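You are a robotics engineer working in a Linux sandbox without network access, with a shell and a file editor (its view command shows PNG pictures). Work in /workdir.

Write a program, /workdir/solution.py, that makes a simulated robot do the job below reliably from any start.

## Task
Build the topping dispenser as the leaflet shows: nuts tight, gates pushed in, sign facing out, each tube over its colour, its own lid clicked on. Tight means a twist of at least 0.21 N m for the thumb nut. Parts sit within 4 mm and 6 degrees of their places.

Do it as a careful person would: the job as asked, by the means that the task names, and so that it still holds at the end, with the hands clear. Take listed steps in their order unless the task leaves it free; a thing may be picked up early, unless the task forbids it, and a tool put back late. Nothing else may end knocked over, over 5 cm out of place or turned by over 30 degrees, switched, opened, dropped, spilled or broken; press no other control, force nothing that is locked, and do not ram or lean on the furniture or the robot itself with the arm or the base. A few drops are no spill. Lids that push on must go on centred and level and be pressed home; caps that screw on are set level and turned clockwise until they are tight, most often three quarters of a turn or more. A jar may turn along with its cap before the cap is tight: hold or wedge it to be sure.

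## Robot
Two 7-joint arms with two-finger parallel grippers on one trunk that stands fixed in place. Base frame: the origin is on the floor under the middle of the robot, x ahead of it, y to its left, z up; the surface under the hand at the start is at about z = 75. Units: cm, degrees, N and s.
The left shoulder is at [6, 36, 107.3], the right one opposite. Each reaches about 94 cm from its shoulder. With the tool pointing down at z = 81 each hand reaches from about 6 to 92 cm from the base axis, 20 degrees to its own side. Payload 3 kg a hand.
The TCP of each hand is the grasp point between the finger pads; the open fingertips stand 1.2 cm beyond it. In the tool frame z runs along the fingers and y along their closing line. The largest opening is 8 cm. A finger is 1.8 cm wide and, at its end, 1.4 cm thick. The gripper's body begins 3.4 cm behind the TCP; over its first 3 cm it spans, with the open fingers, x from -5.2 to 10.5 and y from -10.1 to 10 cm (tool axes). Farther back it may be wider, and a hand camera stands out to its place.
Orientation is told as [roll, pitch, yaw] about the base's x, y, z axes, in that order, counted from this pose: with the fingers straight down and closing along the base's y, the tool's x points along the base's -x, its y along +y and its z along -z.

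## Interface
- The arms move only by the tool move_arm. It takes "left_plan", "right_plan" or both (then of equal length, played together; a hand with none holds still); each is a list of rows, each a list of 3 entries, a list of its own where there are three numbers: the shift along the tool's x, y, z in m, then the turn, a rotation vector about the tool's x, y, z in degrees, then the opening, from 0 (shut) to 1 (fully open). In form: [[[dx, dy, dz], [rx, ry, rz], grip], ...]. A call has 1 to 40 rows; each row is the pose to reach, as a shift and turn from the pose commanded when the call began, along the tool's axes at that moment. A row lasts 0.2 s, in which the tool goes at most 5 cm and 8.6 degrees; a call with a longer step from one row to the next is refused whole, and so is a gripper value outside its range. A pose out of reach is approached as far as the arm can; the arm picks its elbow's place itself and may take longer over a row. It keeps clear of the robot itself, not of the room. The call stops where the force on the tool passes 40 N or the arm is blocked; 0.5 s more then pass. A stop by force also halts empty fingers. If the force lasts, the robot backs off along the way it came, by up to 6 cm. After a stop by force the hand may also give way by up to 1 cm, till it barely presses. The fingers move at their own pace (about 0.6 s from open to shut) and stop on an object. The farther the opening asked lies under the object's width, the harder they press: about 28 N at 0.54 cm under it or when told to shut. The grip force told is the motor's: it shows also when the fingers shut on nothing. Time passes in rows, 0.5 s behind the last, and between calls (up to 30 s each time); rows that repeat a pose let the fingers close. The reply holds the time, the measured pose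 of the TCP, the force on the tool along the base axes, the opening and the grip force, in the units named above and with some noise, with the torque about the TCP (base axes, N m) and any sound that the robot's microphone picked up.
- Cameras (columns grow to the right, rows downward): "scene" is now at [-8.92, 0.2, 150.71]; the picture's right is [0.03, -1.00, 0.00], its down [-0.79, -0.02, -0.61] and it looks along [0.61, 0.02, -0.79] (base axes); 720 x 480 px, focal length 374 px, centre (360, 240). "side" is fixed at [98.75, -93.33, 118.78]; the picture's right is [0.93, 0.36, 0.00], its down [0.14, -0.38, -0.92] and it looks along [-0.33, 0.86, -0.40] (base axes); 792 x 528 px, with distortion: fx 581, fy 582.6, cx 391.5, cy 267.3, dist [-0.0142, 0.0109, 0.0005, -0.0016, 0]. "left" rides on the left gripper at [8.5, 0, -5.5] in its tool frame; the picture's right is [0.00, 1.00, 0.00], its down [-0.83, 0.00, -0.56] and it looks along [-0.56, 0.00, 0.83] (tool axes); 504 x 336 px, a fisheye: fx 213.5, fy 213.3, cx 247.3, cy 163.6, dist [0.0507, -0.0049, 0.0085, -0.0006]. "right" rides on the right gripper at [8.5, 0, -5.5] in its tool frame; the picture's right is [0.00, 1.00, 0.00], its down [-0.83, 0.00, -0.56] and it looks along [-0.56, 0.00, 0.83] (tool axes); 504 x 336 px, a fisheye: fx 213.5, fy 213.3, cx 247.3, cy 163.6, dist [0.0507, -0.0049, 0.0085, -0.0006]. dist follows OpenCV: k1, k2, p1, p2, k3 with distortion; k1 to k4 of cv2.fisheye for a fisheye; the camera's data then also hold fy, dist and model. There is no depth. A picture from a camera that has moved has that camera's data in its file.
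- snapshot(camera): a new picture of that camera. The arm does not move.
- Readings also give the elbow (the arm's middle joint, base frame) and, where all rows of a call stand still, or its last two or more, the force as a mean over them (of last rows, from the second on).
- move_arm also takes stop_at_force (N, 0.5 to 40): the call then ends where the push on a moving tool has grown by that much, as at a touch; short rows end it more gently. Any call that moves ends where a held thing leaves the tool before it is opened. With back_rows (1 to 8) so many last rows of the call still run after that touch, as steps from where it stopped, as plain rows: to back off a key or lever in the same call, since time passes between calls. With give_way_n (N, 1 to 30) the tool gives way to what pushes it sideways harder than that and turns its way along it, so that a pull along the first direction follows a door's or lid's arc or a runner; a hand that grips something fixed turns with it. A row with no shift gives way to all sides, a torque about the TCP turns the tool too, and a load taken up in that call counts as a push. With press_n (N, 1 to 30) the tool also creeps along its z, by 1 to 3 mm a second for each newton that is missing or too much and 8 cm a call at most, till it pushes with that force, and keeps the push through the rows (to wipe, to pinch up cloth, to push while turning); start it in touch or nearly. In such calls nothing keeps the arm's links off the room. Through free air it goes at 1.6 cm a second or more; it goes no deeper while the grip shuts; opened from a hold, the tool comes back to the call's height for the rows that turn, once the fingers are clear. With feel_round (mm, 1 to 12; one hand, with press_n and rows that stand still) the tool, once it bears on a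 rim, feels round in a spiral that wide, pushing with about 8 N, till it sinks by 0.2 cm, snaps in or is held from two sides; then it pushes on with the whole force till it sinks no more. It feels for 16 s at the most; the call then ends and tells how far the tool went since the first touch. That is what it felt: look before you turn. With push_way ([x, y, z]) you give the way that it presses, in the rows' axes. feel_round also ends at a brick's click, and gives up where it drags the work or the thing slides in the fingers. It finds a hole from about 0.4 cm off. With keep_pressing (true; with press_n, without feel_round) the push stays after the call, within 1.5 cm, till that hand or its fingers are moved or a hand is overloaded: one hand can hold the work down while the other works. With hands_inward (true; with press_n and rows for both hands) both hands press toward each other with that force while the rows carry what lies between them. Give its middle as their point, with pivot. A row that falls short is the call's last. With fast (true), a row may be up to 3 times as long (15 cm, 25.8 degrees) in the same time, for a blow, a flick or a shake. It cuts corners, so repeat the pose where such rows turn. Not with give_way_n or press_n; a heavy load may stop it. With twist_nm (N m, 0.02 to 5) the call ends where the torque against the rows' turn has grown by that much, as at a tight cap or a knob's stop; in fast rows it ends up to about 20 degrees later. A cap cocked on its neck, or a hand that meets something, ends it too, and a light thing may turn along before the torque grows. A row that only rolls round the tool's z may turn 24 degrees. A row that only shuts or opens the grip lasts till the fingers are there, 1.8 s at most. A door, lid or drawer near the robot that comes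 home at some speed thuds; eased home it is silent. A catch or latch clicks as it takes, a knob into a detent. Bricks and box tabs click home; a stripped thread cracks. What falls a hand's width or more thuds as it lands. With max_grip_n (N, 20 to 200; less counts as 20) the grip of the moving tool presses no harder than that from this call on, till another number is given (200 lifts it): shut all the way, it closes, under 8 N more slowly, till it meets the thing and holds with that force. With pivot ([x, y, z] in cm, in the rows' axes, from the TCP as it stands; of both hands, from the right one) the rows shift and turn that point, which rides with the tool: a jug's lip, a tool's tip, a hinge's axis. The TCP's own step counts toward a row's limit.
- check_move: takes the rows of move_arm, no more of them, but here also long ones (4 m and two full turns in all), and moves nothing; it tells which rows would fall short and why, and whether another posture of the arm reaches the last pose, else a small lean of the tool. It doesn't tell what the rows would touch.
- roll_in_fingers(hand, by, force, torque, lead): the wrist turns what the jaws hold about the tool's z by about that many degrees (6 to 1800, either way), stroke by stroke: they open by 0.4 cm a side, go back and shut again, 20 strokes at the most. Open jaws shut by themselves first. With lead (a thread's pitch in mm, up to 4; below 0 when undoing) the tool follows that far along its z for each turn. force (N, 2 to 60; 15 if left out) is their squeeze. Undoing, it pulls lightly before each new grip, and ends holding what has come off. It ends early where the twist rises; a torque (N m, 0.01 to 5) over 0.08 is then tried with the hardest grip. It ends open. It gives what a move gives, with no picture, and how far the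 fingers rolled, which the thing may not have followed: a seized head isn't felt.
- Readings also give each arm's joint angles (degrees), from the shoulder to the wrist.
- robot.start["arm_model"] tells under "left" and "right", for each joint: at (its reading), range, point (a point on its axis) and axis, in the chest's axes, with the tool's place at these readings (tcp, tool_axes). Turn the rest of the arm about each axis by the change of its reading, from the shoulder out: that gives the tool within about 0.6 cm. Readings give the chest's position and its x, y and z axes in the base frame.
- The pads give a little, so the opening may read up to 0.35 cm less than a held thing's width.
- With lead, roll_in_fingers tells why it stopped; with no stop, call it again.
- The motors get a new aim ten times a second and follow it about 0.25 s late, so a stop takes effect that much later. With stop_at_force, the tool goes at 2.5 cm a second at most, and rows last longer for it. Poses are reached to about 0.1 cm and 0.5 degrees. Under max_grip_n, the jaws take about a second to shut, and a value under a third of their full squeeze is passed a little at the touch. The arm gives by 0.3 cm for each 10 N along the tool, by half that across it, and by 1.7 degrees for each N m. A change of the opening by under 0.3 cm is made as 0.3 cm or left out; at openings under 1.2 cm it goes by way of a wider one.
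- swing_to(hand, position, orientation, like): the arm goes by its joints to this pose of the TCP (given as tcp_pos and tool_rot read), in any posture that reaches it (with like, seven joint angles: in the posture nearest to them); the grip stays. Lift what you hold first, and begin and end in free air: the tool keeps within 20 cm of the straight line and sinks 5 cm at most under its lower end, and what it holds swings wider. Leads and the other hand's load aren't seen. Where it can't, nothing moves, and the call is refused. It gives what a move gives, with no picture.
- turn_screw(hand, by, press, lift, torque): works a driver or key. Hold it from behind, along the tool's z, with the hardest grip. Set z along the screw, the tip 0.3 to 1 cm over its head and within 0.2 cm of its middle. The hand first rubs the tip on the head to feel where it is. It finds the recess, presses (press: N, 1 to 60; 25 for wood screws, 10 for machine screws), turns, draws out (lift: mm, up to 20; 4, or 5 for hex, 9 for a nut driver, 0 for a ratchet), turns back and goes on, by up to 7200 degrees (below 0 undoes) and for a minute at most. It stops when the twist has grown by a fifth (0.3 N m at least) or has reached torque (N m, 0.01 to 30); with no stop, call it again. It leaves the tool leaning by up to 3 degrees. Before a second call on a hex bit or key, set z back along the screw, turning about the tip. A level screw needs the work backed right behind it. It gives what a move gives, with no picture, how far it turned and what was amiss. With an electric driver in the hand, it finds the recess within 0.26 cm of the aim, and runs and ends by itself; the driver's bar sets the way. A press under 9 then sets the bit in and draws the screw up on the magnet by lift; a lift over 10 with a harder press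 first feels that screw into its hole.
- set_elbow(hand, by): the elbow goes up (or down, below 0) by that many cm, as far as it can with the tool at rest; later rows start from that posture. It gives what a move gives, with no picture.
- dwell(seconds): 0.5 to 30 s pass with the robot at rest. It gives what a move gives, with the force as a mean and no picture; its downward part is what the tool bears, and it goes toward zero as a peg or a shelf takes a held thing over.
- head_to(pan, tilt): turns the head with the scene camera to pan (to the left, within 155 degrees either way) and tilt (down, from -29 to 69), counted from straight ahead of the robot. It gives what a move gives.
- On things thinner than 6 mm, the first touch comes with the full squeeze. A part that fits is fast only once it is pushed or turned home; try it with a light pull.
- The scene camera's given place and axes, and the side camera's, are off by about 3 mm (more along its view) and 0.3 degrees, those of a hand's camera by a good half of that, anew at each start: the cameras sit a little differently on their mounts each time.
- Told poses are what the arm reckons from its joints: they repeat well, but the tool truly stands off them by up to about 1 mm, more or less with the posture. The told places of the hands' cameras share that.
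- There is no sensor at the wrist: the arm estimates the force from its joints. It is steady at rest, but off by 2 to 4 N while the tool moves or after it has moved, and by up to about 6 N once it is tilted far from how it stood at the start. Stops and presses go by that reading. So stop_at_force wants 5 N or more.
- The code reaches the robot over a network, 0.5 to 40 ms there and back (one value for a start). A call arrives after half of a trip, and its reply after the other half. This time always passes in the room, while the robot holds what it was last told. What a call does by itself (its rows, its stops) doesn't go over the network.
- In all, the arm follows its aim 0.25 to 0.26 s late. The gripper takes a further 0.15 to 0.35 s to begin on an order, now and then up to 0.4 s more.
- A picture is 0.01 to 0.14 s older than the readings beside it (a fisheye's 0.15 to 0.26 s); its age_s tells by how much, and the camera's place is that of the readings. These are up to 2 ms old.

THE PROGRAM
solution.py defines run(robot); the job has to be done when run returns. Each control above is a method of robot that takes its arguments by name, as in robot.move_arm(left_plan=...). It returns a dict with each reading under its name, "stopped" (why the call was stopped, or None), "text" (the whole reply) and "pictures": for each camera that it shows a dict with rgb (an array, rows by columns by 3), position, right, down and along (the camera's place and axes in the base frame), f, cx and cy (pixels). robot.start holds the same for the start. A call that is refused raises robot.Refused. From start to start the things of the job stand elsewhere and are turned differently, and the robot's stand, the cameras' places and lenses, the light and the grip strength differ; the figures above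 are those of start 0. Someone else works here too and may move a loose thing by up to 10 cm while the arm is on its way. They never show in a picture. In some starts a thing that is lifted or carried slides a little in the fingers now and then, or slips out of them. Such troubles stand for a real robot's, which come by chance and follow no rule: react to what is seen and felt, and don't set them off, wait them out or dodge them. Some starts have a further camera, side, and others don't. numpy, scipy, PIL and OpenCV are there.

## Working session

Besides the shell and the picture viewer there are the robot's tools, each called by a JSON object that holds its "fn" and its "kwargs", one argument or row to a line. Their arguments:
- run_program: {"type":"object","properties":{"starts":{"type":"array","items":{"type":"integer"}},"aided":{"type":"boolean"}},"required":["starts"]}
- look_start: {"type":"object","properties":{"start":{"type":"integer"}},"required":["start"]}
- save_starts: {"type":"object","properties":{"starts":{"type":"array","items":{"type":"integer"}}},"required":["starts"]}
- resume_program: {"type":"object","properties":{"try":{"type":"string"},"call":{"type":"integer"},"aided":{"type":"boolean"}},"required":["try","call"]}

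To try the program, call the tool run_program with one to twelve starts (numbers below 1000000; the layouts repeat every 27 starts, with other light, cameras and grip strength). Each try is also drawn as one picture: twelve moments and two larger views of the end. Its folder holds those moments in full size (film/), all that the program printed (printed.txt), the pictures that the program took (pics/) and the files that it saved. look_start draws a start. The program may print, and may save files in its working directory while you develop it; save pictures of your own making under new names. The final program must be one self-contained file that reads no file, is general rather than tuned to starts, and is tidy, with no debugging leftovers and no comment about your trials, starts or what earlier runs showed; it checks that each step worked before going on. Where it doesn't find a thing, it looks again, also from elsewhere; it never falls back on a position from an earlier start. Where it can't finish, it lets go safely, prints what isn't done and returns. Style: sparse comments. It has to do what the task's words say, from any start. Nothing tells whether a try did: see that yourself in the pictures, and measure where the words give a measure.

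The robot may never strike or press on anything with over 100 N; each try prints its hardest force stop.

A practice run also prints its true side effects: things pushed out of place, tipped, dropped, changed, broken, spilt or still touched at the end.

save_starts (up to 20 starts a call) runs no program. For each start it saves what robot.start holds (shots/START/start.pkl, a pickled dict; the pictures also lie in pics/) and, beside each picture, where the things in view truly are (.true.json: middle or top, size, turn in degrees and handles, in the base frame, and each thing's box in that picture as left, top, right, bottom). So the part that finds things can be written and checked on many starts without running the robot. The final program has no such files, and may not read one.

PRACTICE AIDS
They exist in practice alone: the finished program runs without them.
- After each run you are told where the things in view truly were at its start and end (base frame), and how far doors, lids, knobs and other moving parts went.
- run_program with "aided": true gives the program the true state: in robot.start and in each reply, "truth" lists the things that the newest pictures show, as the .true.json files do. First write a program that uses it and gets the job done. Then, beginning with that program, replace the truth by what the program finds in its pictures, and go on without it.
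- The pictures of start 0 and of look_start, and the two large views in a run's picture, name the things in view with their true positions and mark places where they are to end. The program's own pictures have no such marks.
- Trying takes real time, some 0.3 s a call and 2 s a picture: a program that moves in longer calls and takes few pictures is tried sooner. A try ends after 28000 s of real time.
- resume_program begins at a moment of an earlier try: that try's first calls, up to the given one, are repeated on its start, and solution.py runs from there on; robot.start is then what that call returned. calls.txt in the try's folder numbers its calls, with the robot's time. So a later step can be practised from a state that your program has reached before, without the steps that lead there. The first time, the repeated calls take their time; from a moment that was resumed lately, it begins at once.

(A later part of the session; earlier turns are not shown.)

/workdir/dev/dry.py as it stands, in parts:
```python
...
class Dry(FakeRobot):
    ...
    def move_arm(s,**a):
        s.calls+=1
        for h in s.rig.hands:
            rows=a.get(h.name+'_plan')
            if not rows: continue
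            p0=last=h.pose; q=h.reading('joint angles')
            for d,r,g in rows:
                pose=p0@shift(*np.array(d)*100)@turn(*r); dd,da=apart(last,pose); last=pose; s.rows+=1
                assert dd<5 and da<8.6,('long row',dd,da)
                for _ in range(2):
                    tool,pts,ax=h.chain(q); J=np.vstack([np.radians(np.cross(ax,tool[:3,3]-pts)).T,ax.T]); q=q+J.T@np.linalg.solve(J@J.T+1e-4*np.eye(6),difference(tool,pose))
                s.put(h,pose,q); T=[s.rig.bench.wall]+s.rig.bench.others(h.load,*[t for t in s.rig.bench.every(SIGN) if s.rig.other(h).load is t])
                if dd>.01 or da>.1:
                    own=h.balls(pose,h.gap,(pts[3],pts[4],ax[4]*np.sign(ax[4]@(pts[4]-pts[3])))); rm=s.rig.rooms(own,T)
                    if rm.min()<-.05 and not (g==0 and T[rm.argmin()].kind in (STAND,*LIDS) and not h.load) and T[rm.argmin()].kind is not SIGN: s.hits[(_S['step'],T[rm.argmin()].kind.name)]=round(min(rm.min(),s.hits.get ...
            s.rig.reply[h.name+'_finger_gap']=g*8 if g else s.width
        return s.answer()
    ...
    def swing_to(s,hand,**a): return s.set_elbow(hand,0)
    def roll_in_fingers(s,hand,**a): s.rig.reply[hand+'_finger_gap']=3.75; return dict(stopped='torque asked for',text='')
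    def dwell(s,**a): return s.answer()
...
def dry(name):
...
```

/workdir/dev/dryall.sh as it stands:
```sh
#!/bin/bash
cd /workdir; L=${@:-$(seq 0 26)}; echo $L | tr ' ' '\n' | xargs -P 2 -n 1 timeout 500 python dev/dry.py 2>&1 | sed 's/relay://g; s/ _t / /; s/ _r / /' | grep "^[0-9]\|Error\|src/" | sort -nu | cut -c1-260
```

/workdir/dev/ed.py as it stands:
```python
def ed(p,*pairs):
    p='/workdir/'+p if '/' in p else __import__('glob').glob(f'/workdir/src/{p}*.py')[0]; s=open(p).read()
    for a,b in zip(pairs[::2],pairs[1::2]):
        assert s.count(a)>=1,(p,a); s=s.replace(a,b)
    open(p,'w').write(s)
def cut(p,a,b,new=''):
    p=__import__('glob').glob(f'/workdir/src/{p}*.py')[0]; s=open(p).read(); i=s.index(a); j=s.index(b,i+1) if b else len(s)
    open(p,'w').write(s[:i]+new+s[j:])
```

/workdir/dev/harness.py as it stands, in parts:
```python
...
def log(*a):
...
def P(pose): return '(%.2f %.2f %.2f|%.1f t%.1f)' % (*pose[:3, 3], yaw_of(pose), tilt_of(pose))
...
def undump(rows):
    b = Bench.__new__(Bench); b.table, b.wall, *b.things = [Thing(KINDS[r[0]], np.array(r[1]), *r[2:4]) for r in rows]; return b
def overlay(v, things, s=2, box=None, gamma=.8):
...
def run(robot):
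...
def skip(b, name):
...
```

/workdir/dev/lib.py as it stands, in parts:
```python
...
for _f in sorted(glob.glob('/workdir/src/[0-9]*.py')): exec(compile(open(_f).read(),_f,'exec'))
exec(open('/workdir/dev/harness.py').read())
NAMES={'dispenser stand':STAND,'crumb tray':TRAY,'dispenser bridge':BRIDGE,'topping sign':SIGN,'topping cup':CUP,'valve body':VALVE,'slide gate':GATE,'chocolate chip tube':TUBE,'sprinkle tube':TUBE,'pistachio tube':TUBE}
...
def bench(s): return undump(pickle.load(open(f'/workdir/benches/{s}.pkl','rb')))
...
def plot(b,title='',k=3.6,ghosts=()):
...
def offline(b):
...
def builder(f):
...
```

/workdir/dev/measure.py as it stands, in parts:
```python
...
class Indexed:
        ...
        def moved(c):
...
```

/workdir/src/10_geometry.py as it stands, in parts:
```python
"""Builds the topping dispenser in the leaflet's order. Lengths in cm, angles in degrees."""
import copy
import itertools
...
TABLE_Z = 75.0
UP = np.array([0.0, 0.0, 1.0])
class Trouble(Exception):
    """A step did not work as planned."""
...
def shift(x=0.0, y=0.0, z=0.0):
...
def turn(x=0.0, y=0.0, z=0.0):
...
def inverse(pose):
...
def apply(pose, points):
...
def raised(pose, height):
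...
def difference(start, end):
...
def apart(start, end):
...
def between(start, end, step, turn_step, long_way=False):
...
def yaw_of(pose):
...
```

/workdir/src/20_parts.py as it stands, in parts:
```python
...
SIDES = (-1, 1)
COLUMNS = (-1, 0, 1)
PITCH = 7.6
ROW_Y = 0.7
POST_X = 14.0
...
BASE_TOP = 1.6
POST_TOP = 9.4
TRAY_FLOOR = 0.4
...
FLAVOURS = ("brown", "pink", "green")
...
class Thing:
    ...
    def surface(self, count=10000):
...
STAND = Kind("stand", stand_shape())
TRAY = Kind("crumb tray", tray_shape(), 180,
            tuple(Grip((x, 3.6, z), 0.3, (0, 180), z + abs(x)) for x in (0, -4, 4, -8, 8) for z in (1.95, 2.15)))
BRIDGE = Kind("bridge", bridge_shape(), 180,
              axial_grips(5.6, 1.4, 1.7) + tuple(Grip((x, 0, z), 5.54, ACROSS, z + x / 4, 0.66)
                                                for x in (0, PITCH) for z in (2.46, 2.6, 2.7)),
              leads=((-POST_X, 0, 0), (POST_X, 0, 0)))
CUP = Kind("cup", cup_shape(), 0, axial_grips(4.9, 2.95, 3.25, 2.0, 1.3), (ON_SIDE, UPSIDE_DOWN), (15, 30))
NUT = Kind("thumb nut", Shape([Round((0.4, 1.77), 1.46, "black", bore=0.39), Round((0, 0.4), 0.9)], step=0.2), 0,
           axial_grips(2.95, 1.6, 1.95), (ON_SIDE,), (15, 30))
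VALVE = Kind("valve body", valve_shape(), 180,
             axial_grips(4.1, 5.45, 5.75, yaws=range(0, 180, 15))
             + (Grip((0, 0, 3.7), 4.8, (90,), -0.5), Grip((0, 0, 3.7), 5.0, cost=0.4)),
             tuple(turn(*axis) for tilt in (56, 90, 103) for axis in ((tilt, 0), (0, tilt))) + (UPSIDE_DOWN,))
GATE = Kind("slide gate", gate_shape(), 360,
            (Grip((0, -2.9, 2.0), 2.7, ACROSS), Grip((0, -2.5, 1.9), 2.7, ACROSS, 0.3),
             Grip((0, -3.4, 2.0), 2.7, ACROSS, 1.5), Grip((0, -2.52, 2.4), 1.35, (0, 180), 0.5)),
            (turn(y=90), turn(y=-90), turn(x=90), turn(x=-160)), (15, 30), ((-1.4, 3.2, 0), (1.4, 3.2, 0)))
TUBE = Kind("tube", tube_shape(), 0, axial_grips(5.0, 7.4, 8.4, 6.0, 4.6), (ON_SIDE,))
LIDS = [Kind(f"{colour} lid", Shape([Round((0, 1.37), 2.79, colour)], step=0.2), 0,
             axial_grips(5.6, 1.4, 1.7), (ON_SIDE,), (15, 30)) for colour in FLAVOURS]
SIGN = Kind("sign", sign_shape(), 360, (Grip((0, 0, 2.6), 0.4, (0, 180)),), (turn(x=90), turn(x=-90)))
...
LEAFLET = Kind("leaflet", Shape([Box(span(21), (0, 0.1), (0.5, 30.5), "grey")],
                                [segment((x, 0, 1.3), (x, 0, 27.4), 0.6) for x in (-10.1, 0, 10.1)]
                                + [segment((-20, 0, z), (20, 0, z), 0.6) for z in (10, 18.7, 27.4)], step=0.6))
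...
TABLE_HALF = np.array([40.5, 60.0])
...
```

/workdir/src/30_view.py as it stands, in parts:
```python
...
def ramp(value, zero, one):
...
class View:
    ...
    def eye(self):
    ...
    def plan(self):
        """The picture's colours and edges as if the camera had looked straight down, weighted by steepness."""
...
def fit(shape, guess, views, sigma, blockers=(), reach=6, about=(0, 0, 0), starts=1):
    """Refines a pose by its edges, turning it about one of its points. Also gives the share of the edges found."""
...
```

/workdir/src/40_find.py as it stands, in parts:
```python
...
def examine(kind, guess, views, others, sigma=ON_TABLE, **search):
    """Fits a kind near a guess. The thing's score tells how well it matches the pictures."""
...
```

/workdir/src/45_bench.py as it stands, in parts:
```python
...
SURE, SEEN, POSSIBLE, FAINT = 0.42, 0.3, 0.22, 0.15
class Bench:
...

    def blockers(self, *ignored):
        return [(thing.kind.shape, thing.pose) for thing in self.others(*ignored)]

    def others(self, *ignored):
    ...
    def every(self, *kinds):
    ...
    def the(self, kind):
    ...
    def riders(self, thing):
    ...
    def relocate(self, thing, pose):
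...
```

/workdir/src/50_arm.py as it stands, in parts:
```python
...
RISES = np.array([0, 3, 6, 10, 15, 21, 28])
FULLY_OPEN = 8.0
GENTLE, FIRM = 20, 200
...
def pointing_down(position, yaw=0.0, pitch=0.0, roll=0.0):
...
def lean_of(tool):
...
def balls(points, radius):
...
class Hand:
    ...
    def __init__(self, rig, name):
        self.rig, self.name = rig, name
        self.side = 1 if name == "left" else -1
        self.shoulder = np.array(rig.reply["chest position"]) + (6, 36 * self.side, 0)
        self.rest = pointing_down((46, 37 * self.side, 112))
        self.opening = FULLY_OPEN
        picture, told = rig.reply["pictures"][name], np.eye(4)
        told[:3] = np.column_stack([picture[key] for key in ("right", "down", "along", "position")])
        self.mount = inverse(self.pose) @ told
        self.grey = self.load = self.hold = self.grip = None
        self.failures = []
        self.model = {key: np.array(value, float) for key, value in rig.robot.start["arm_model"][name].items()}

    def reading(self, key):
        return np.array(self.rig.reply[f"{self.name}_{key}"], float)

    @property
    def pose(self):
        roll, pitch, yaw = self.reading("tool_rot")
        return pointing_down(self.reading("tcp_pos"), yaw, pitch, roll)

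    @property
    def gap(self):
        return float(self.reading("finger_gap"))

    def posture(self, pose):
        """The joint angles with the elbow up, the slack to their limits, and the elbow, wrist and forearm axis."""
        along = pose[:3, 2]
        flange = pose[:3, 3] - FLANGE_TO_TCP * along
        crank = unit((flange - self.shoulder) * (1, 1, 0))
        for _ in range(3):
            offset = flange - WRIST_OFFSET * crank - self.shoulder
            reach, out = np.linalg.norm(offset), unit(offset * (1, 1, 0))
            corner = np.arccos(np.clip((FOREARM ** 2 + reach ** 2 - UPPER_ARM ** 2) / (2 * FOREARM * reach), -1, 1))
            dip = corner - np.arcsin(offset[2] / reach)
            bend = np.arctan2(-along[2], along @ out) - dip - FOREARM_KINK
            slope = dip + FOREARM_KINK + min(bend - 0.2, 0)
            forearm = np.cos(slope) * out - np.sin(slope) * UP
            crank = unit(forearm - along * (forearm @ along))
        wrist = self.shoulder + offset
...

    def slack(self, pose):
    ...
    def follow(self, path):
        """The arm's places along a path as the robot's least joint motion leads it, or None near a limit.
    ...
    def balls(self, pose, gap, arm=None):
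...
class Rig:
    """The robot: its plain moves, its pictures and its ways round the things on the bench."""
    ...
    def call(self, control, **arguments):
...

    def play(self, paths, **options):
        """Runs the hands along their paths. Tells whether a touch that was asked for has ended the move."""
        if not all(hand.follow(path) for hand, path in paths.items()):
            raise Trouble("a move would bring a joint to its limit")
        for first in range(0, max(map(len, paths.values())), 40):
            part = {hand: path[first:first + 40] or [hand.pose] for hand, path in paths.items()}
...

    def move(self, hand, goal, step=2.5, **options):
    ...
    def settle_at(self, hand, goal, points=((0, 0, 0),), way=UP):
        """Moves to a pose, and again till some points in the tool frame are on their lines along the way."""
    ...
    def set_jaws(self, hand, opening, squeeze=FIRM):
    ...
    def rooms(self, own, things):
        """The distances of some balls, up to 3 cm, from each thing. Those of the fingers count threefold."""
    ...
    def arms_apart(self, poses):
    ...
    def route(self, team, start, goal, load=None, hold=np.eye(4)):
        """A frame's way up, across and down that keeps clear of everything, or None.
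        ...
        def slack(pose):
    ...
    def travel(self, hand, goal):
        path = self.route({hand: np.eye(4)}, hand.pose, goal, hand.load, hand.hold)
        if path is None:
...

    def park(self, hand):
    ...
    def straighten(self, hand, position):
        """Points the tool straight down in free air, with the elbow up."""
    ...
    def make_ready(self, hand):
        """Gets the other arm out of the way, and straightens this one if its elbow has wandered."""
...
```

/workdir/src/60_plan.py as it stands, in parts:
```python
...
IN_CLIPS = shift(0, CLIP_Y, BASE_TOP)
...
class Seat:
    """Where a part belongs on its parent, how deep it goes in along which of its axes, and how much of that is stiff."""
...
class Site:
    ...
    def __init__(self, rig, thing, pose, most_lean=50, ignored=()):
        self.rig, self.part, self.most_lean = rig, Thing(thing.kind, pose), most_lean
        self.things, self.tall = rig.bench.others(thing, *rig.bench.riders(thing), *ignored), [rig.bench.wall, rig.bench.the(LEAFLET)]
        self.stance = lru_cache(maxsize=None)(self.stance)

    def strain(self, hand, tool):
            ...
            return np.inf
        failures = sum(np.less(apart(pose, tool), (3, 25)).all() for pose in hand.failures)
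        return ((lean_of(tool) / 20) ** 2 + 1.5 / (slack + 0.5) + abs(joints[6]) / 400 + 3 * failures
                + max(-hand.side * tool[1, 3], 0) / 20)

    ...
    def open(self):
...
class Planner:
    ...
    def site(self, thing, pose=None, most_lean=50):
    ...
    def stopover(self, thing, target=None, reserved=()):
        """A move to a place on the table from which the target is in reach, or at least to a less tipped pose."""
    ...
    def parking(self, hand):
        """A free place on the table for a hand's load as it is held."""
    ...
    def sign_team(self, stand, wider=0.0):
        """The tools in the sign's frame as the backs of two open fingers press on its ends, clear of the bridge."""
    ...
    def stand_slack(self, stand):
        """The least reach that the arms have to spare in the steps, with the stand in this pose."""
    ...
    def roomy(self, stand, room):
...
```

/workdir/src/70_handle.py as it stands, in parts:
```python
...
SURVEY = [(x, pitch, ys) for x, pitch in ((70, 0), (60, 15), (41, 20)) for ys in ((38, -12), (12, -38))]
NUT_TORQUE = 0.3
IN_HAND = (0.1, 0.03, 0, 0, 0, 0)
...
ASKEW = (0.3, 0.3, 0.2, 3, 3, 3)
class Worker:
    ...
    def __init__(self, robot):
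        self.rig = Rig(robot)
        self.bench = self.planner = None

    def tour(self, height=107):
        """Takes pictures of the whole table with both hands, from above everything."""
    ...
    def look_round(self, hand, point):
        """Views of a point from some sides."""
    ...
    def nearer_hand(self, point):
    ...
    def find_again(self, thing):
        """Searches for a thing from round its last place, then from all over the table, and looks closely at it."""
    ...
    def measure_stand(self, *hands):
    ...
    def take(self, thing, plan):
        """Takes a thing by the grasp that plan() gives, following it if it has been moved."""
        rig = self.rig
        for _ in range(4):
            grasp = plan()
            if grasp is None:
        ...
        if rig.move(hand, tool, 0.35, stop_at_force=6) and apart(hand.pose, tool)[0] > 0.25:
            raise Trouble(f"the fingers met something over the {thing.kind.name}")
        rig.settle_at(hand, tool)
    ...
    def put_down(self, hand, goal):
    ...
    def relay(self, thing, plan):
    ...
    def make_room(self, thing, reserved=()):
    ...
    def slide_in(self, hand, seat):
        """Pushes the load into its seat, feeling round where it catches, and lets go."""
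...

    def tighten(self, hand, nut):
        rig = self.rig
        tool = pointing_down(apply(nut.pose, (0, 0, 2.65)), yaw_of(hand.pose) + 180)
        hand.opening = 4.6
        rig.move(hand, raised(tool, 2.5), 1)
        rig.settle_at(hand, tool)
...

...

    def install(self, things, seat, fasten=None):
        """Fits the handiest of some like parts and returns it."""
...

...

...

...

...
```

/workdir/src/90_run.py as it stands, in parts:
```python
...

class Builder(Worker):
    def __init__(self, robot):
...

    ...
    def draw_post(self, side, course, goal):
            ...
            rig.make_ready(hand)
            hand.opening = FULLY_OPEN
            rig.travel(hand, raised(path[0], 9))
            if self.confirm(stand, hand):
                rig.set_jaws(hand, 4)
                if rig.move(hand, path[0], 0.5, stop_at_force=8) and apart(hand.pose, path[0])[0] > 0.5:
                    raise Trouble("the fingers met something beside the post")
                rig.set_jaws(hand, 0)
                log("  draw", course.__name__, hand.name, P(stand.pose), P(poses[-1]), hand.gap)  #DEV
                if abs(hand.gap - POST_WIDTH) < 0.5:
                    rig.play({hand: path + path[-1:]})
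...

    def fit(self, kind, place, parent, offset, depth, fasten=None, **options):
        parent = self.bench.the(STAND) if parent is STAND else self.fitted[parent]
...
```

```bash
cd /workdir && cat > /tmp/e.py <<'EOF'
exec(open('/workdir/dev/ed.py').read())
ed('dev/harness.py', "for r in rows]; return b", "for r in rows]; rim = b.table.surface()[:, :2]; b.area = rim.min(0) - 2, rim.max(0) + 2; return b")
EOF
python /tmp/e.py; cat > dev/rt.py <<'EOF'
"""rt.py LAYOUT: explains the first failing route of a dry run."""
import sys; name=sys.argv[1]; __name__='x'
exec(open('/workdir/dev/dry.py').read())
def explain(rig,hand,goal):
    print(hand.name,'from',P(hand.pose),np.round(hand.reading('joint angles')),'to',P(goal),np.round(hand.posture(goal)[0]),'slack %.1f %.1f'%(hand.slack(hand.pose),hand.slack(goal)))
    T=[rig.bench.wall]+rig.bench.others(hand.load)
    for hgt in (85,92,100):
      for lw in (0,1):
        a=raised(hand.pose,max(hgt-hand.pose[2,3],0)); b=raised(goal,max(hgt-goal[2,3],0))
        path=[hand.pose]+between(hand.pose,a,2.6,7)+between(a,b,3.8,7.5,lw)+between(b,goal,2.6,7)
        arms=hand.follow(path); k=max(k for k in range(1,len(path)+1) if k==1 or hand.follow(path[:k]))
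        rm=np.array([rig.rooms(hand.balls(p,max(hand.gap,hand.opening),arms[i] if arms else None),T) for i,p in enumerate(path)])
        print(hgt,lw,'n',len(path),'follow ok to',k,'slack %.1f'%min(map(hand.slack,path)),'apart %.1f'%min(rig.arms_apart({hand:p}) for p in path),'room',T[rm.min(0).argmin()].kind.name,np.round(rm.min(1),1))
_tr=Rig.travel
def tr(s,h,g):
    try: _tr(s,h,g)
    except Trouble: explain(s,h,g); raise
Rig.travel=tr
dry(name)
EOF
(python dev/rt.py 16 2>&1 | tail -20) & (python dev/rt.py 4 2>&1 | tail -20); wait
```

```text
    exec(open('/workdir/dev/dry.py').read())
    ~~~~^^^^^^^^^^^^^^^^^^^^^^^^^^^^^^^^^^^^
  File "<string>", line 2, in <module>
  File "<string>", line 5, in <module>
  File "/workdir/src/20_parts.py", line 47, in <module>
    @dataclass(eq=False)
     ~~~~~~~~~^^^^^^^^^^
    return _process_class(cls, init, repr, eq, order, unsafe_hash,
                          frozen, match_args, kw_only, slots,
                          weakref_slot)
    and _is_type(type, cls, dataclasses, dataclasses.KW_ONLY,
        ~~~~~~~~^^^^^^^^^^^^^^^^^^^^^^^^^^^^^^^^^^^^^^^^^^^^^
                 _is_kw_only))):
                 ^^^^^^^^^^^^
    ns = sys.modules.get(cls.__module__).__dict__
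         ^^^^^^^^^^^^^^^^^^^^^^^^^^^^^^^^^^^^^^^^
AttributeError: 'NoneType' object has no attribute '__dict__'. Did you mean: '__dir__'?
    exec(open('/workdir/dev/dry.py').read())
    ~~~~^^^^^^^^^^^^^^^^^^^^^^^^^^^^^^^^^^^^
  File "<string>", line 2, in <module>
  File "<string>", line 5, in <module>
  File "/workdir/src/20_parts.py", line 47, in <module>
    @dataclass(eq=False)
     ~~~~~~~~~^^^^^^^^^^
    return _process_class(cls, init, repr, eq, order, unsafe_hash,
                          frozen, match_args, kw_only, slots,
                          weakref_slot)
    and _is_type(type, cls, dataclasses, dataclasses.KW_ONLY,
        ~~~~~~~~^^^^^^^^^^^^^^^^^^^^^^^^^^^^^^^^^^^^^^^^^^^^^
                 _is_kw_only))):
                 ^^^^^^^^^^^^
    ns = sys.modules.get(cls.__module__).__dict__
         ^^^^^^^^^^^^^^^^^^^^^^^^^^^^^^^^^^^^^^^^
AttributeError: 'NoneType' object has no attribute '__dict__'. Did you mean: '__dir__'?
```

```bash
cd /workdir && sed -i "s/; __name__='x'/; sys.argv=sys.argv[:1]/" dev/rt.py; (python dev/rt.py 16 2>&1 | tail -14 | cut -c1-300) & (python dev/rt.py 4 2>&1 | tail -14| cut -c1-300); wait
```

```text
left from (30.57 -17.26 80.25|120.0 t160.0) [ 42.  42.  25. 100. -17.  62.  16.] to (61.03 14.42 88.25|131.9 t160.0) [ 24.  31.   0. 101.  -9.  67. -19.] slack 14.0 14.2
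85 0 n 16 follow ok to 16 slack 14.0 apart 5.6 room leaflet [ 1.1  1.8  2.7  0.8 -0.3 -0.3 -0.3 -0.3  0.9  3.   3.   3.   3.   3.   3.   3. ]
85 1 n 51 follow ok to 31 slack -4.4 apart 7.1 room leaflet [ 1.4  2.2  2.7  2.1  0.7 -0.3 -0.3 -0.3 -0.3  0.6  0.5 -0.2 -0.3 -0.8 -1.5 -1.9 -1.9 -2.3 -2.7 -3.  -3.2 -3.7 -4.1 -4.1 -3.8 -3.2 -1.5 -0.3  0.   0.7  1.5  2.5  3.   3.   3.   3.   3.   3.   3.
  3.   3.   3.   3.   3.   3.   3.   3.   3.   3.   3.   3. ]
92 0 n 20 follow ok to 20 slack 13.7 apart 3.2 room leaflet [ 1.1  1.8  2.7  2.6  1.7  1.5 -0.3 -0.3  1.5  1.2  1.3  3.   3.   3.   3.   3.   3.   3.   3.   3. ]
92 1 n 55 follow ok to 32 slack -5.6 apart 4.7 room leaflet [ 1.4  2.2  2.7  2.6  1.7  1.5 -0.2 -0.2 -0.3  0.3  1.5  2.   0.7 -0.3 -0.3 -0.3 -0.3 -0.8 -1.4 -1.8 -1.3 -0.2  0.1  0.2  0.5  0.8  0.8  1.3  1.5  1.7  2.1  2.6  3.   3.   3.   3.   3.   3.   3.
  3.   3.   3.   3.   3.   3.   3.   3.   3.   3.   3.   3.   3.   3.   3.   3. ]
100 0 n 26 follow ok to 26 slack 12.1 apart -0.3 room leaflet [1.1 1.9 2.7 2.5 1.6 1.5 2.  3.  3.  3.  3.  3.  3.  3.  3.  3.  3.  3.  3.  3.  3.  3.  3.  3.  3.  3. ]
100 1 n 61 follow ok to 32 slack -5.1 apart -0.3 room leaflet [1.4 2.2 2.7 2.5 1.6 1.5 2.  3.  3.  3.  3.  3.  3.  3.  3.  2.3 1.7 1.2 0.8 0.8 1.1 2.3 3.  3.  3.  3.  3.  3.  3.  3.  3.  3.  3.  3.  3.  3.  3.  3.  3.  3.  3.  3.  3.  3.  3.  3.  3.  3.  3.
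 3.  3.  3.  3.  3.  3.  3.  3.  3.  3.  3.  3. ]
16 FAIL 5 cup: the left hand has no free way [install slide_in aim tr travel] calls 55 rows 339 18s  
4 FAIL 8 thumb nut: a move would bring a joint to its limit [install tighten move play] calls 213 rows 1340 38s relay:1:tray relay:1:gate relay:1:nut relay:1:gate relay:1:gate relay:1:cup t13/26 s56/169 
```

```bash
cd /workdir && cat > /tmp/t.py <<'EOF'
exec(open('/workdir/dev/lib.py').read())
print([ (s,int(bench(s).table.pose[1,3]),int(bench(s).wall.pose[1,3])) for s in range(27)])
B=builder('dry/4_08')
for h in B.rig.hands: print(P(h.pose),h.reading('joint angles'),np.round(h.posture(h.pose)[0]),h.slack(h.pose)); 
print(h.model['range'].T)
EOF
python /tmp/t.py; python dev/dry.py dry/4_08 -v 2>&1 | grep -A1 "in tighten" | head
```

```text
[(0, -1, 58), (1, 8, 68), (2, 3, 63), (3, 7, 67), (4, -18, -78), (5, 3, 63), (6, 8, 68), (7, -23, -83), (8, 7, 67), (9, -23, -83), (10, 7, 67), (11, 3, 63), (12, 7, 67), (13, 8, 68), (14, 8, 68), (15, -1, 58), (16, 7, 67), (17, -3, -63), (18, 7, 67), (19, 8, 68), (20, 8, 68), (21, 7, 67), (22, 7, 67), (23, -23, -83), (24, 8, 68), (25, -1, 58), (26, -1, 58)]
(46.00 37.00 112.00|-180.0 t180.0) [ -1.45 -28.05   0.   139.02  -0.    69.03  -1.45] [ -1. -28.   0. 139.  -0.  69.  -1.] 16.0
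(43.39 21.77 91.25|120.0 t165.0) [ 45.31  32.13  10.77  99.73  11.71  42.98 105.95] [ 55.  31.   0.  99.  20.  44. 101.] 1.9519106536274933
[[-164.  -99. -164.    6. -164.  -33. -209.]
 [ 164.   99.  164.  174.  164.  179.  119.]]
```

```bash
cd /workdir && cat > /tmp/e.py <<'EOF'
exec(open('/workdir/dev/ed.py').read())
ed('50', '''        self.rest = pointing_down((46, 37 * self.side, 112))
''', '', '''    def posture(self, pose):''', '''    @property
    def rest(self):
        outward = self.side * self.rig.bench.table.pose[1, 3] + TABLE_HALF[1] - 16
        return pointing_down((46, self.side * np.clip(outward, 37, 50), 112))

    def posture(self, pose):''')
ed('70', '''        tool = pointing_down(apply(nut.pose, (0, 0, 2.65)), yaw_of(hand.pose) + 180)
        hand.opening = 4.6
''', '''        tool = pointing_down(apply(nut.pose, (0, 0, 2.65)))
        tool = tool @ turn(z=hand.side * (hand.posture(tool)[0][6] + 45))
        hand.opening = 4.6
''')
EOF
python /tmp/e.py; cat > /tmp/t.py <<'EOF'
exec(open('/workdir/dev/lib.py').read())
ims=[]
for s in (4,7,9,17,23,2):
    b=bench(s); rig,pl=offline(b); st=b.the(STAND).pose
    team=pl.sign_team(st)
    print(s,P(st),'slack %.1f'%pl.stand_slack(st),pl.roomy(st,.5),[np.round(h.posture(st@IN_CLIPS@o)[0]).astype(int).tolist() for h,o in team.items()],['%.1f'%h.slack(st@IN_CLIPS@o) for h,o in team.items()], '%.1f'%rig.arms_apart({h:st@IN_CLIPS@o for h,o in team.items()}))
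    ims.append(plot(b,s))
cv2.imwrite('/tmp/m.png',np.vstack([np.hstack(ims[:3]),np.hstack(ims[3:])]))
EOF
python /tmp/t.py
```

```text
4 (67.40 -17.53 75.00|-97.4 t0.0) slack -6.4 True [[34, 42, 0, 105, -44, 18, 73], [5, 27, 0, 119, -31, 13, 47]] ['1.0', '-6.4'] 5.6
7 (63.15 -21.21 75.00|-87.7 t0.0) slack -8.1 True [[41, 40, 0, 108, -46, 24, 91], [1, 26, 0, 119, -8, 12, 12]] ['2.4', '-8.1'] 5.6
9 (57.12 -19.14 75.00|-90.5 t0.0) slack -10.3 True [[42, 33, 0, 119, -57, 20, 100], [4, 22, 0, 124, -20, 12, 30]] ['0.4', '-10.3'] 5.6
17 (61.65 -4.73 75.00|-95.4 t0.0) slack -5.5 True [[26, 29, 0, 118, -41, 15, 65], [19, 24, 0, 124, -45, 16, 72]] ['-4.1', '-5.5'] 5.6
23 (62.26 -24.11 75.00|-89.3 t0.0) slack -8.6 True [[44, 41, 0, 104, -44, 26, 89], [-3, 25, 0, 120, -5, 12, 8]] ['3.0', '-8.6'] 5.6
2 (68.81 -0.25 75.00|87.1 t0.0) slack -1.7 False [[17, 79, 0, 27, 3, 97, -172], [16, 73, 0, 39, 5, 91, -168]] ['-1.7', '0.2'] 3.8
```

View /tmp/m.png

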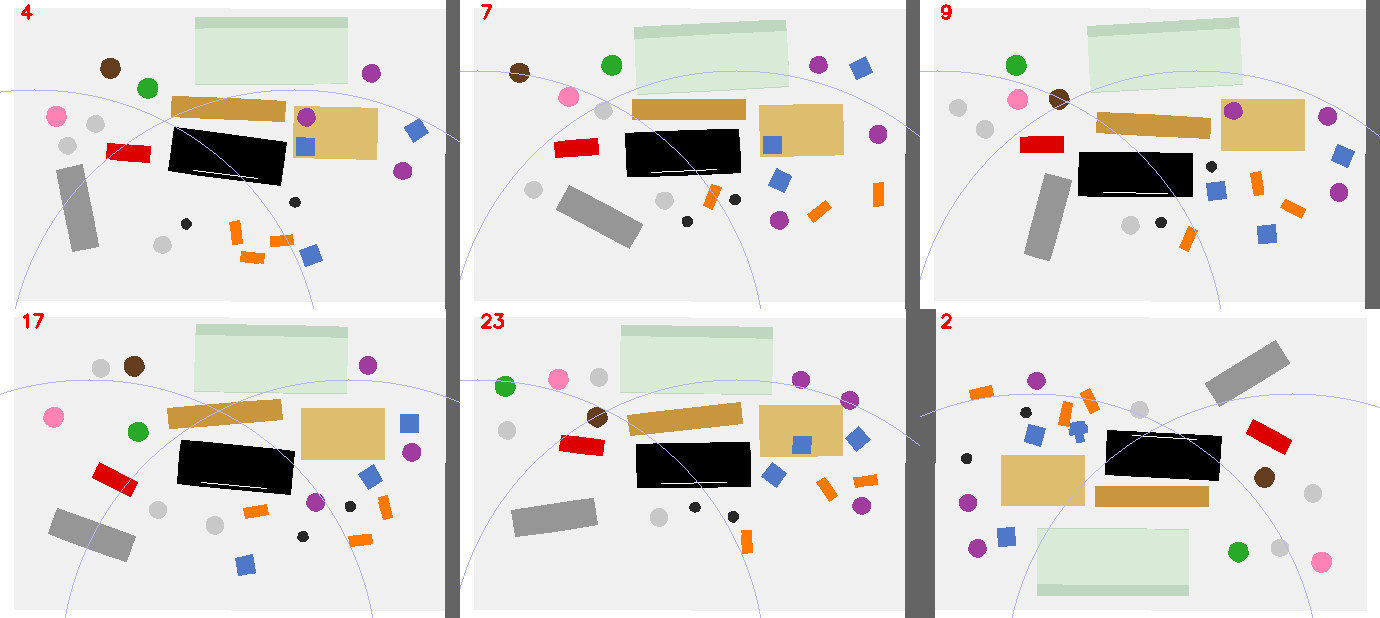

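```bash
cd /workdir && cat > /tmp/t.py <<'EOF'
exec(open('/workdir/dev/lib.py').read())
b=bench(4); rig,pl=offline(b)
xs=np.arange(84,41,-3); ys=range(32,-33,-4)
rows=[['%2d '%x] for x in xs]; head='   '
for yaw in (-90,-70,-50,-30,-10,10,30,60,90):
    head+='%-18d'%yaw
    for r,x in zip(rows,xs):
        s=''
        for y in ys:
            st=shift(x,y,75)@turn(z=yaw); sl=pl.stand_slack(st); ap=rig.arms_apart({h:st@IN_CLIPS@o for h,o in pl.sign_team(st).items()})
            s+='.' if sl<.8 else 'a' if ap<1.5 else str(min(9,int(sl)))
        r.append(s+' ')
print(head); [print(''.join(r)) for r in rows]
EOF
python /tmp/t.py
```

```text
   -90               -70               -50               -30               -10               10                30                60                90                
84 ................. ................. ................. ................. ................. ................. ................. ................. ................. 
81 ................. ................. ................. ................. ................. ................. ................. ................. ................. 
78 ................. ................. ................. ................. ................. ................. ................. ................. ................. 
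75 ................. ................. ................. ................. ................. ................. ................. ................. ................. 
72 ................. ................. ................. ................. ................. ................. ................. ................. ................. 
69 ................. ................. ................. ................. ................. ................. ................. ................. ................. 
66 ................. ................. ................. ................. ................. ................. ................. ................. ........1........ 
63 ................. ................. ................. ................. ................. ................. ................. ................. ......23432...... 
60 ................. ................. ................. ................. ................. ................. ................. .......1......... ....133343331.... 
57 ................. ................. ................. ................. ................. ................. ................. ......0121....... ...11223532211... 
54 ................. ................. ................. ................. ................. ................. ................. ......11221...... ..0001254521000.. 
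51 ................. ................. ................. ................. ................. ................. ................. .....0122332..... .....1444441..... 
48 ................. ................. ................. ................. ................. ................. ................. .....11223442.... .....3443443..... 
45 ................. ................. ................. ................. ................. ................. ................. .....012234441... ....123323321.... 
42 ................. ................. ................. ................. ................. ................. ................. ....0.12123342... ....223212322.... 
```

```bash
cd /workdir && grep -h "roll_in" runs/023*/log.txt | cut -c1-700 | head -4; ls runs | tail -8; grep -h "seated" runs/02[0-4]*/log.txt | head -30
```

```text
[187 123s]     roll_in_fingers {'hand': 'left', 'by': 1800, 'force': 20, 'torque': 0.3, 'lead': 1.25} left [60.09, -6.38, 88.06] F [-1.0, -1.1, 0.3] T [0.05, -0.21, 0.06] gap 4.54 fingers rolled: 1080.0 | strokes: 7
[190 215s]     roll_in_fingers {'hand': 'left', 'by': 1800, 'force': 20, 'torque': 0.3, 'lead': 1.25} left [60.08, -6.31, 87.79] F [-1.8, 1.5, 0.3] T [-0.31, -0.22, 0.14] gap 4.51 fingers rolled: 990.0 | strokes: 7
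[193 261s]     roll_in_fingers {'hand': 'left', 'by': 1800, 'force': 20, 'torque': 0.3, 'lead': 1.25} left [60.07, -6.27, 87.7] F [-0.5, -1.5, 0.3] T [0.13, -0.1, -0.11] gap 4.54 fingers rolled: 94.0 | strokes: 4 | stopped: the twist at the wrist rose to the torque asked for
[219 390s]     roll_in_fingers {'hand': 'left', 'by': 1800, 'force': 20, 'torque': 0.3, 'lead': 1.25} left [64.93, 21.34, 87.74] F [-0.6, 1.2, -1.1] T [-0.2, -0.04, 0.1] gap 4.54 fingers rolled: 1070.0 | strokes: 7
018_start10
019_start10
020_start10
021_start10
022_start10
023_start10
024_start10
dry
[164 42s]   seated [ 0.   -0.1  -0.1   0.44  0.9   0.16] 0.61
[212 268s]   seated [-0.11  0.16 -0.08  0.27  0.21  0.  ] 0.67
[197 264s]   seated [-0.01 -0.02 -0.08  0.62  0.09  0.  ] 0.67
[229 586s]   seated [-0.2   0.07 -0.14 -0.32 -0.33  0.  ] 0.61
[249 629s]   seated [ 0.11  0.12 -0.06 -0.5  -0.8  -0.05] 0.70
[269 677s]   seated [-0.05 -0.07 -0.01 -0.4   0.6   0.76] 0.63
[292 64s]   seated [-0.05  0.13 -0.02 -0.2  -0.81 -0.39] 0.63
[369 198s]   seated [-0.2   0.05 -0.46  0.25 -1.52  0.84] 0.45
```

```bash
cd /workdir && cat > /tmp/e.py <<'EOF'
exec(open('/workdir/dev/ed.py').read())
ed('60','''        failures = sum(np.less(apart(pose, tool), (3, 25)).all() for pose in hand.failures)
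        return ((lean_of(tool) / 20) ** 2 + 1.5 / (slack + 0.5) + abs(joints[6]) / 400 + 3 * failures
                + max(-hand.side * tool[1, 3], 0) / 20)''',
'''        failures = [angle for distance, angle in (apart(pose, tool) for pose in hand.failures) if distance < 3]
        if len(failures) > 2:
            return np.inf
        return ((lean_of(tool) / 20) ** 2 + 1.5 / (slack + 0.5) + abs(joints[6]) / 400
                + max(-hand.side * tool[1, 3], 0) / 20 + sum(1 + 5 * ramp(angle, 90, 0) for angle in failures))''')
ed('70','''        for _ in range(4):
            grasp = plan()''','''        for _ in range(8):
            grasp = plan()''',
'''            hand.opening = FULLY_OPEN
            rig.travel(hand, raised(tool, max(hover + 5, TABLE_Z + 12 - tips)))
            if self.confirm''','''            hand.opening = FULLY_OPEN
            above, end = raised(tool, max(hover + 5, TABLE_Z + 12 - tips)), raised(grasp.goal @ inverse(grasp.hold), 6)
            there = rig.route(hand.alone, hand.pose, above)
            if not there or not rig.route(hand.alone, above, end, thing, grasp.hold):
                log("  no way", bool(there))  #DEV
                hand.failures.append(tool)
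                continue
            rig.play({hand: there + [above]})
            if self.confirm''',
'{hand: np.eye(4)}','hand.alone',
'''        self.bench = self.planner = None
''','''        self.bench = self.planner = None
        self.lost = []
''',
'''            raise Trouble(f"the fingers met something over the {thing.kind.name}")''',
'''            hand.failures.append(tool)
            raise Trouble(f"the fingers met something over the {thing.kind.name}")''')
ed('50','self.route({hand: np.eye(4)}','self.route(hand.alone','''        self.failures = []
''','''        self.failures, self.alone = [], {self: np.eye(4)}
''')
cut('70','    def tighten(','    def install(','''    def come_over(self, point, opening):
        """Brings the handier hand over a point, pointing down, with its last joint in the middle of its range."""
        tool = pointing_down(point)
        hand = max(self.rig.hands, key=lambda each: each.slack(tool) - apart(each.pose, tool)[0] / 10)
        tool = tool @ turn(z=hand.side * (hand.posture(tool)[0][6] + 45))
        self.rig.make_ready(hand)
        self.rig.travel(hand, raised(tool, 3))
        self.rig.set_jaws(hand, opening)
        return hand, tool

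    def roll(self, hand, angle):
        """Rolls a nut for a while. Gives how far, and whether it is tight."""
        rig = self.rig
        reply = rig.call("roll_in_fingers", hand=hand.name, by=angle, force=20, lead=np.sign(angle) * NUT_LEAD,
                         torque=NUT_TORQUE if angle > 0 else 3 * NUT_TORQUE)
        hand.opening = hand.gap
        rig.move(hand, hand.pose @ turn(z=hand.side * np.clip(hand.reading("joint angles")[6] + 45, -90, 90)))
        rig.call("set_elbow", hand=hand.name, by=15)
        return float(reply["fingers rolled"]), "torque asked for" in (reply["stopped"] or "")

    def tighten(self, nut):
        rig = self.rig
        hand, tool = self.come_over(apply(nut.pose, (0, 0, 2.65)), 4.6)
        rig.settle_at(hand, tool)
        tight = any(self.roll(hand, 1800)[1] for _ in range(5))
        rig.move(hand, raised(hand.pose, 9), 1.5)
        rig.straighten(hand, tool[:3, 3] + 9 * UP)
        self.measure_stand(hand)
        if not tight:
            raise Trouble("the thumb nut doesn't get tight")
        log("  nut top", self.touch(apply(nut.pose, (np.sign(apply(inverse(nut.parent.pose), nut.centre)[0]) * 0, 0, 1.77)), 6))  #DEV

    def touch(self, point, force):
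        """Presses down at a point with the shut fingers. Gives how far over it they stop and what was heard."""
        rig = self.rig
        hand, tool = self.come_over(point + FINGERTIP * UP, 0)
        rig.settle_at(hand, raised(tool, 1.5))
        rig.move(hand, raised(tool, -1.5), 0.1, stop_at_force=force)
        height = hand.pose[2, 3] - tool[2, 3]
        rig.move(hand, raised(tool, 3), 0.5)
        return height

    def click(self, lid):
        log("  pressed", self.touch(apply(lid.pose, (0, 0, 1.4)), 30))

''')
cut('70','    def install(',None,'''    def install(self, things, seat):
        """Fits the handiest of some like parts and returns it."""
        planner = self.planner

        def target(thing):
            return planner.site(thing, seat.pose(), 20)

        def direct(thing):
            return planner.grasp(planner.site(thing), target(thing))

        grasps = {thing: direct(thing) for thing in things}
        thing = min(things, key=lambda each: grasps[each].cost if grasps[each] else np.inf)
        if not grasps[thing]:
            self.make_room(thing)
            for _ in range(4):
                if not direct(thing):
                    self.relay(thing, lambda: planner.stopover(thing, target(thing)))
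        hand = self.take(thing, lambda: direct(thing)).hand
        self.slide_in(hand, seat)
        thing.pose = seat.pose()
        if not self.in_place(thing, hand, seat.stiff):
            self.lost.append(thing)
            raise Trouble(f"the {thing.kind.name} isn't in its place")
        thing.parent = seat.parent
        return thing

    def in_place(self, thing, hand, proud=0.0):
        """Whether a part is seen where it belongs, from where the hand is or else from round it."""
        for look in (lambda: [self.rig.look(hand)], lambda: self.look_round(hand, thing.centre)):
            seen = examine(thing.kind, raised(thing.pose, proud / 2), look(), self.bench.others(thing), ASKEW,
                           reach=15, starts=100)
            distance, angle = apart(raised(thing.pose, proud / 2), seen.pose)
            log("  seated", difference(thing.pose, seen.pose), seen.score)  #DEV
            if seen.score > POSSIBLE and distance < 0.5 + proud / 2 and angle < 8:
                return True
        return False

    def recover(self):
        """Puts down what the hands still hold after a trouble, and looks for what has got lost or moved."""
        rig = self.rig
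        for hand in rig.hands:
            thing = hand.load
            if thing and abs(hand.gap - hand.grip.width) < 0.65 * hand.grip.width:
                self.put_down(hand, self.planner.parking(hand))
            elif hand.opening < FULLY_OPEN:
                hand.load = None
                self.lost += [thing] if thing else []
                rig.set_jaws(hand, hand.gap + (hand.opening == 0))
                rig.move(hand, raised(hand.pose, 6), 1)
        for thing in self.lost:
            self.bench.relocate(thing, raised(thing.pose, TABLE_Z - thing.surface()[:, 2].min()))
        self.measure_stand(self.nearer_hand(self.bench.the(STAND).centre))
        while self.lost:
            self.find_again(self.lost[-1])
            self.lost.pop()
''')
ed('70','NUT_TORQUE = 0.3','NUT_TORQUE, NUT_LEAD = 0.3, 1.25')
ed('50','FULLY_OPEN = 8.0','FULLY_OPEN, FINGERTIP = 8.0, 1.2')
cut('90','    def fit(self, kind',None,'''    def fit(self, kind, place, parent, offset, depth, **options):
        parent = self.bench.the(STAND) if parent is STAND else self.fitted[parent]
        loose = [thing for thing in self.bench.every(kind)
                 if not thing.parent and thing.flavour in (None, FLAVOURS[place + 1])]
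        self.fitted[kind, place] = self.install(loose, Seat(parent, shift(*offset), depth, **options))

    def steps(self):
        def step(kind, *arguments, **options):
            return kind.name, partial(self.fit, kind, *arguments, **options)

        yield "finding the parts", self.survey
        yield "stand", self.place_stand
        yield step(TRAY, 0, STAND, (0, ROW_Y, BASE_TOP), 0.4)
        for k in COLUMNS:
            yield step(CUP, k, (TRAY, 0), (k * PITCH, 0, TRAY_FLOOR), 0.5)
        yield step(BRIDGE, 0, STAND, (0, ROW_Y, POST_TOP), 2.3)
        for k in SIDES:
            yield step(NUT, k, (BRIDGE, 0), (k * POST_X, 0, 1.2), 1.1, stiff=1.1)
            yield "tightening it", lambda k=k: self.tighten(self.fitted[NUT, k])
        for k in COLUMNS:
            yield step(VALVE, k, (BRIDGE, 0), (k * PITCH, 0, -1), 2.2)
        for k in COLUMNS:
            yield step(GATE, k, (VALVE, k), (0, -0.65, 2.72), 5.03, axis=(0, 1, 0))
        for k in COLUMNS:
            yield step(TUBE, k, (VALVE, k), (0, 0, 4.04), 1.46)
        for k, lid in zip(COLUMNS, LIDS):
            yield step(lid, 0, (TUBE, k), (0, 0, 8.1), 1.1, stiff=0.6)
            yield "clicking it on", lambda lid=lid: self.click(self.fitted[lid, 0])
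        yield "sign", self.fit_sign
        yield "putting the sign's holder back", self.return_holder

    def persist(self, step):
        for hand in self.rig.hands:
            hand.failures.clear()
        for attempt in range(ATTEMPTS):
            try:
                if attempt and self.bench:
                    self.recover()
                return step()
            except Trouble as trouble:
                log("TROUBLE", trouble)  #DEV
                if attempt == ATTEMPTS - 1:
                    raise

    def withdraw(self):
        for hand in self.rig.hands:
            with contextlib.suppress(Trouble):
                if hand.load:
                    self.put_down(hand, self.planner.parking(hand))
                self.rig.park(hand)

    def build(self):
        steps = list(self.steps())
        for number, (name, step) in enumerate(steps):
            if skip(self, name): continue  #DEV
            try:
                self.persist(step)
            except Trouble as trouble:
                print(f"Stopped, because {trouble}. Not done: {', '.join(name for name, _ in steps[number:])}.")
                break
        if self.bench:
            self.withdraw()


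def run(robot):
    Builder(robot).build()
''')
ed('90','class Builder(Worker):','ATTEMPTS = 3\n\n\nclass Builder(Worker):')
ed('10','import copy','import contextlib\nimport copy')
ed('dev/dry.py',"return dict(stopped='torque asked for',text='')","return {'stopped':'torque asked for','text':'','fingers rolled':2200}")
EOF
python /tmp/e.py; grep -o "fingers rolled" -m1 runs/023_start10/calls.txt; time dev/dryall.sh 2 4 5 10 16 20 1 3
```

```text
1 FAIL 13 valve body: there is no way to take the valve body [install relay take] calls 202 rows 1346 42s 1:bridge t17/7 s16/34 5:cup 13:body 
2 FAIL 13 valve body: there is no way to take the valve body [install relay take] calls 203 rows 1344 38s 1:bridge t4/8 s5/10 13:body 13:body 
3 ok calls 395 rows 2917 44s t5/1 s16/33 16:gate 26:holder 27:holder !15:valve body-0.2 !26:green lid-0.1
4 FAIL 10 tightening it: the right hand has no free way [tighten come_over travel] calls 220 rows 1465 40s 1:tray 1:gate 1:nut 1:gate 1:gate 1:cup t13/26 s56/169 
5 FAIL 19 tube: there is no way to take the tube [install relay take] calls 348 rows 2281 64s 1:cup 1:body 1:gate 1:nut t11/11 s35/78 9:tube 13:body 19:tube 
10 ok calls 394 rows 2803 46s 15:gate 16:tube 26:holder 27:holder !20:leaflet-0.8 !26:leaflet-0.9 !26:green lid-0.2
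16 ok calls 393 rows 2778 55s 13:body 16:gate 26:holder 27:holder !5:leaflet-0.3 !13:valve body-2.5 !26:green lid-0.1
20 ok calls 379 rows 2732 46s 16:gate 26:holder 27:holder !4:stand-0.6 !26:green lid-0.1 !26:brown lid-0.1
real	3m13.842s
user	6m15.250s
sys	0m0.560s
```

```bash
cd /workdir && cat > /tmp/e.py <<'EOF'
exec(open('/workdir/dev/ed.py').read())
ed('50','''        if not all(hand.follow(path) for hand, path in paths.items()):
            raise Trouble("a move would bring a joint to its limit")
''','''        if not all(self.safe(hand, [hand.pose] + path, -0.4) for hand, path in paths.items()):
            raise Trouble("a move wouldn't be safe for the arm")
''','''    def play(self, paths''','''    def safe(self, hand, path, room):
        """Whether a path keeps the joints off their limits and the arm off the tall things."""
        arms = hand.follow(path)
        if not arms or not self.bench:
            return bool(arms)
        rooms = [self.rooms(hand.balls(pose, 0, arm)[-16:], self.bench.tall).min() for pose, arm in zip(path, arms)]
        return min(rooms) > min(room, rooms[0] - 0.2)

    def play(self, paths''')
ed('45','''    def blockers(self''','''    @property
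    def tall(self):
        return [self.wall, self.the(LEAFLET)]

    def blockers(self''')
ed('60','''        self.things, self.tall = rig.bench.others(thing, *rig.bench.riders(thing), *ignored), [rig.bench.wall, rig.bench.the(LEAFLET)]
''','''        self.things = rig.bench.others(thing, *rig.bench.riders(thing), *ignored)
''','self.tall','self.rig.bench.tall')
ed('dev/lib.py','S.tall','rig.bench.tall')
ed('70','''            above, end = raised(tool, max(hover + 5, TABLE_Z + 12 - tips)), raised(grasp.goal @ inverse(grasp.hold), 6)
            there = rig.route(hand.alone, hand.pose, above)
            if not there or not rig.route(hand.alone, above, end, thing, grasp.hold):
                log("  no way", bool(there))  #DEV
''','''            above, end = raised(tool, max(hover + 5, TABLE_Z + 12 - tips)), grasp.goal @ inverse(grasp.hold)
            there = rig.route(hand.alone, hand.pose, above)
            onward = there and rig.route(hand.alone, above, raised(end, 6), thing, grasp.hold)
            if not onward or not rig.safe(hand, [*there, *between(above, tool, 3, 7), above, *onward, end], 0.2):
                log("  no way", bool(there), bool(onward))  #DEV
''')
ed('dev/dry.py',"is not SIGN: s.hits[","is not SIGN: log('HIT',T[rm.argmin()].kind.name,rm.min(),own[(T[rm.argmin()].distance(own[:,:3])-own[:,3]).argmin(),3],h.gap,[(f.name,f.lineno) for f in traceback.extract_stack()[4:-3]]); s.hits[")
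EOF
python /tmp/e.py; for s in 16 20; do (python dev/dry.py $s -v 2>&1 | grep "HIT\|^$s\|no way" | uniq -f 4 | cut -c1-220 > /tmp/o$s) & done; wait; cat /tmp/o16 /tmp/o20
```

```text
    raise Trouble(f"there is no way to take the {thing.kind.name}")
Trouble: there is no way to take the cup
  no way False False
16 FAIL 5 cup: there is no way to take the cup [install _t take] calls 46 rows 258 19s  
HIT stand -0.61 0.00 6.10 [('_t', 7), ('take', 130)]
HIT green lid -0.13 6.00 8.00 []
20 ok calls 379 rows 2732 49s relay:16:gate relay:26:holder relay:27:holder !4:stand-0.6 !26:green lid-0.1 !26:brown lid-0.1
```

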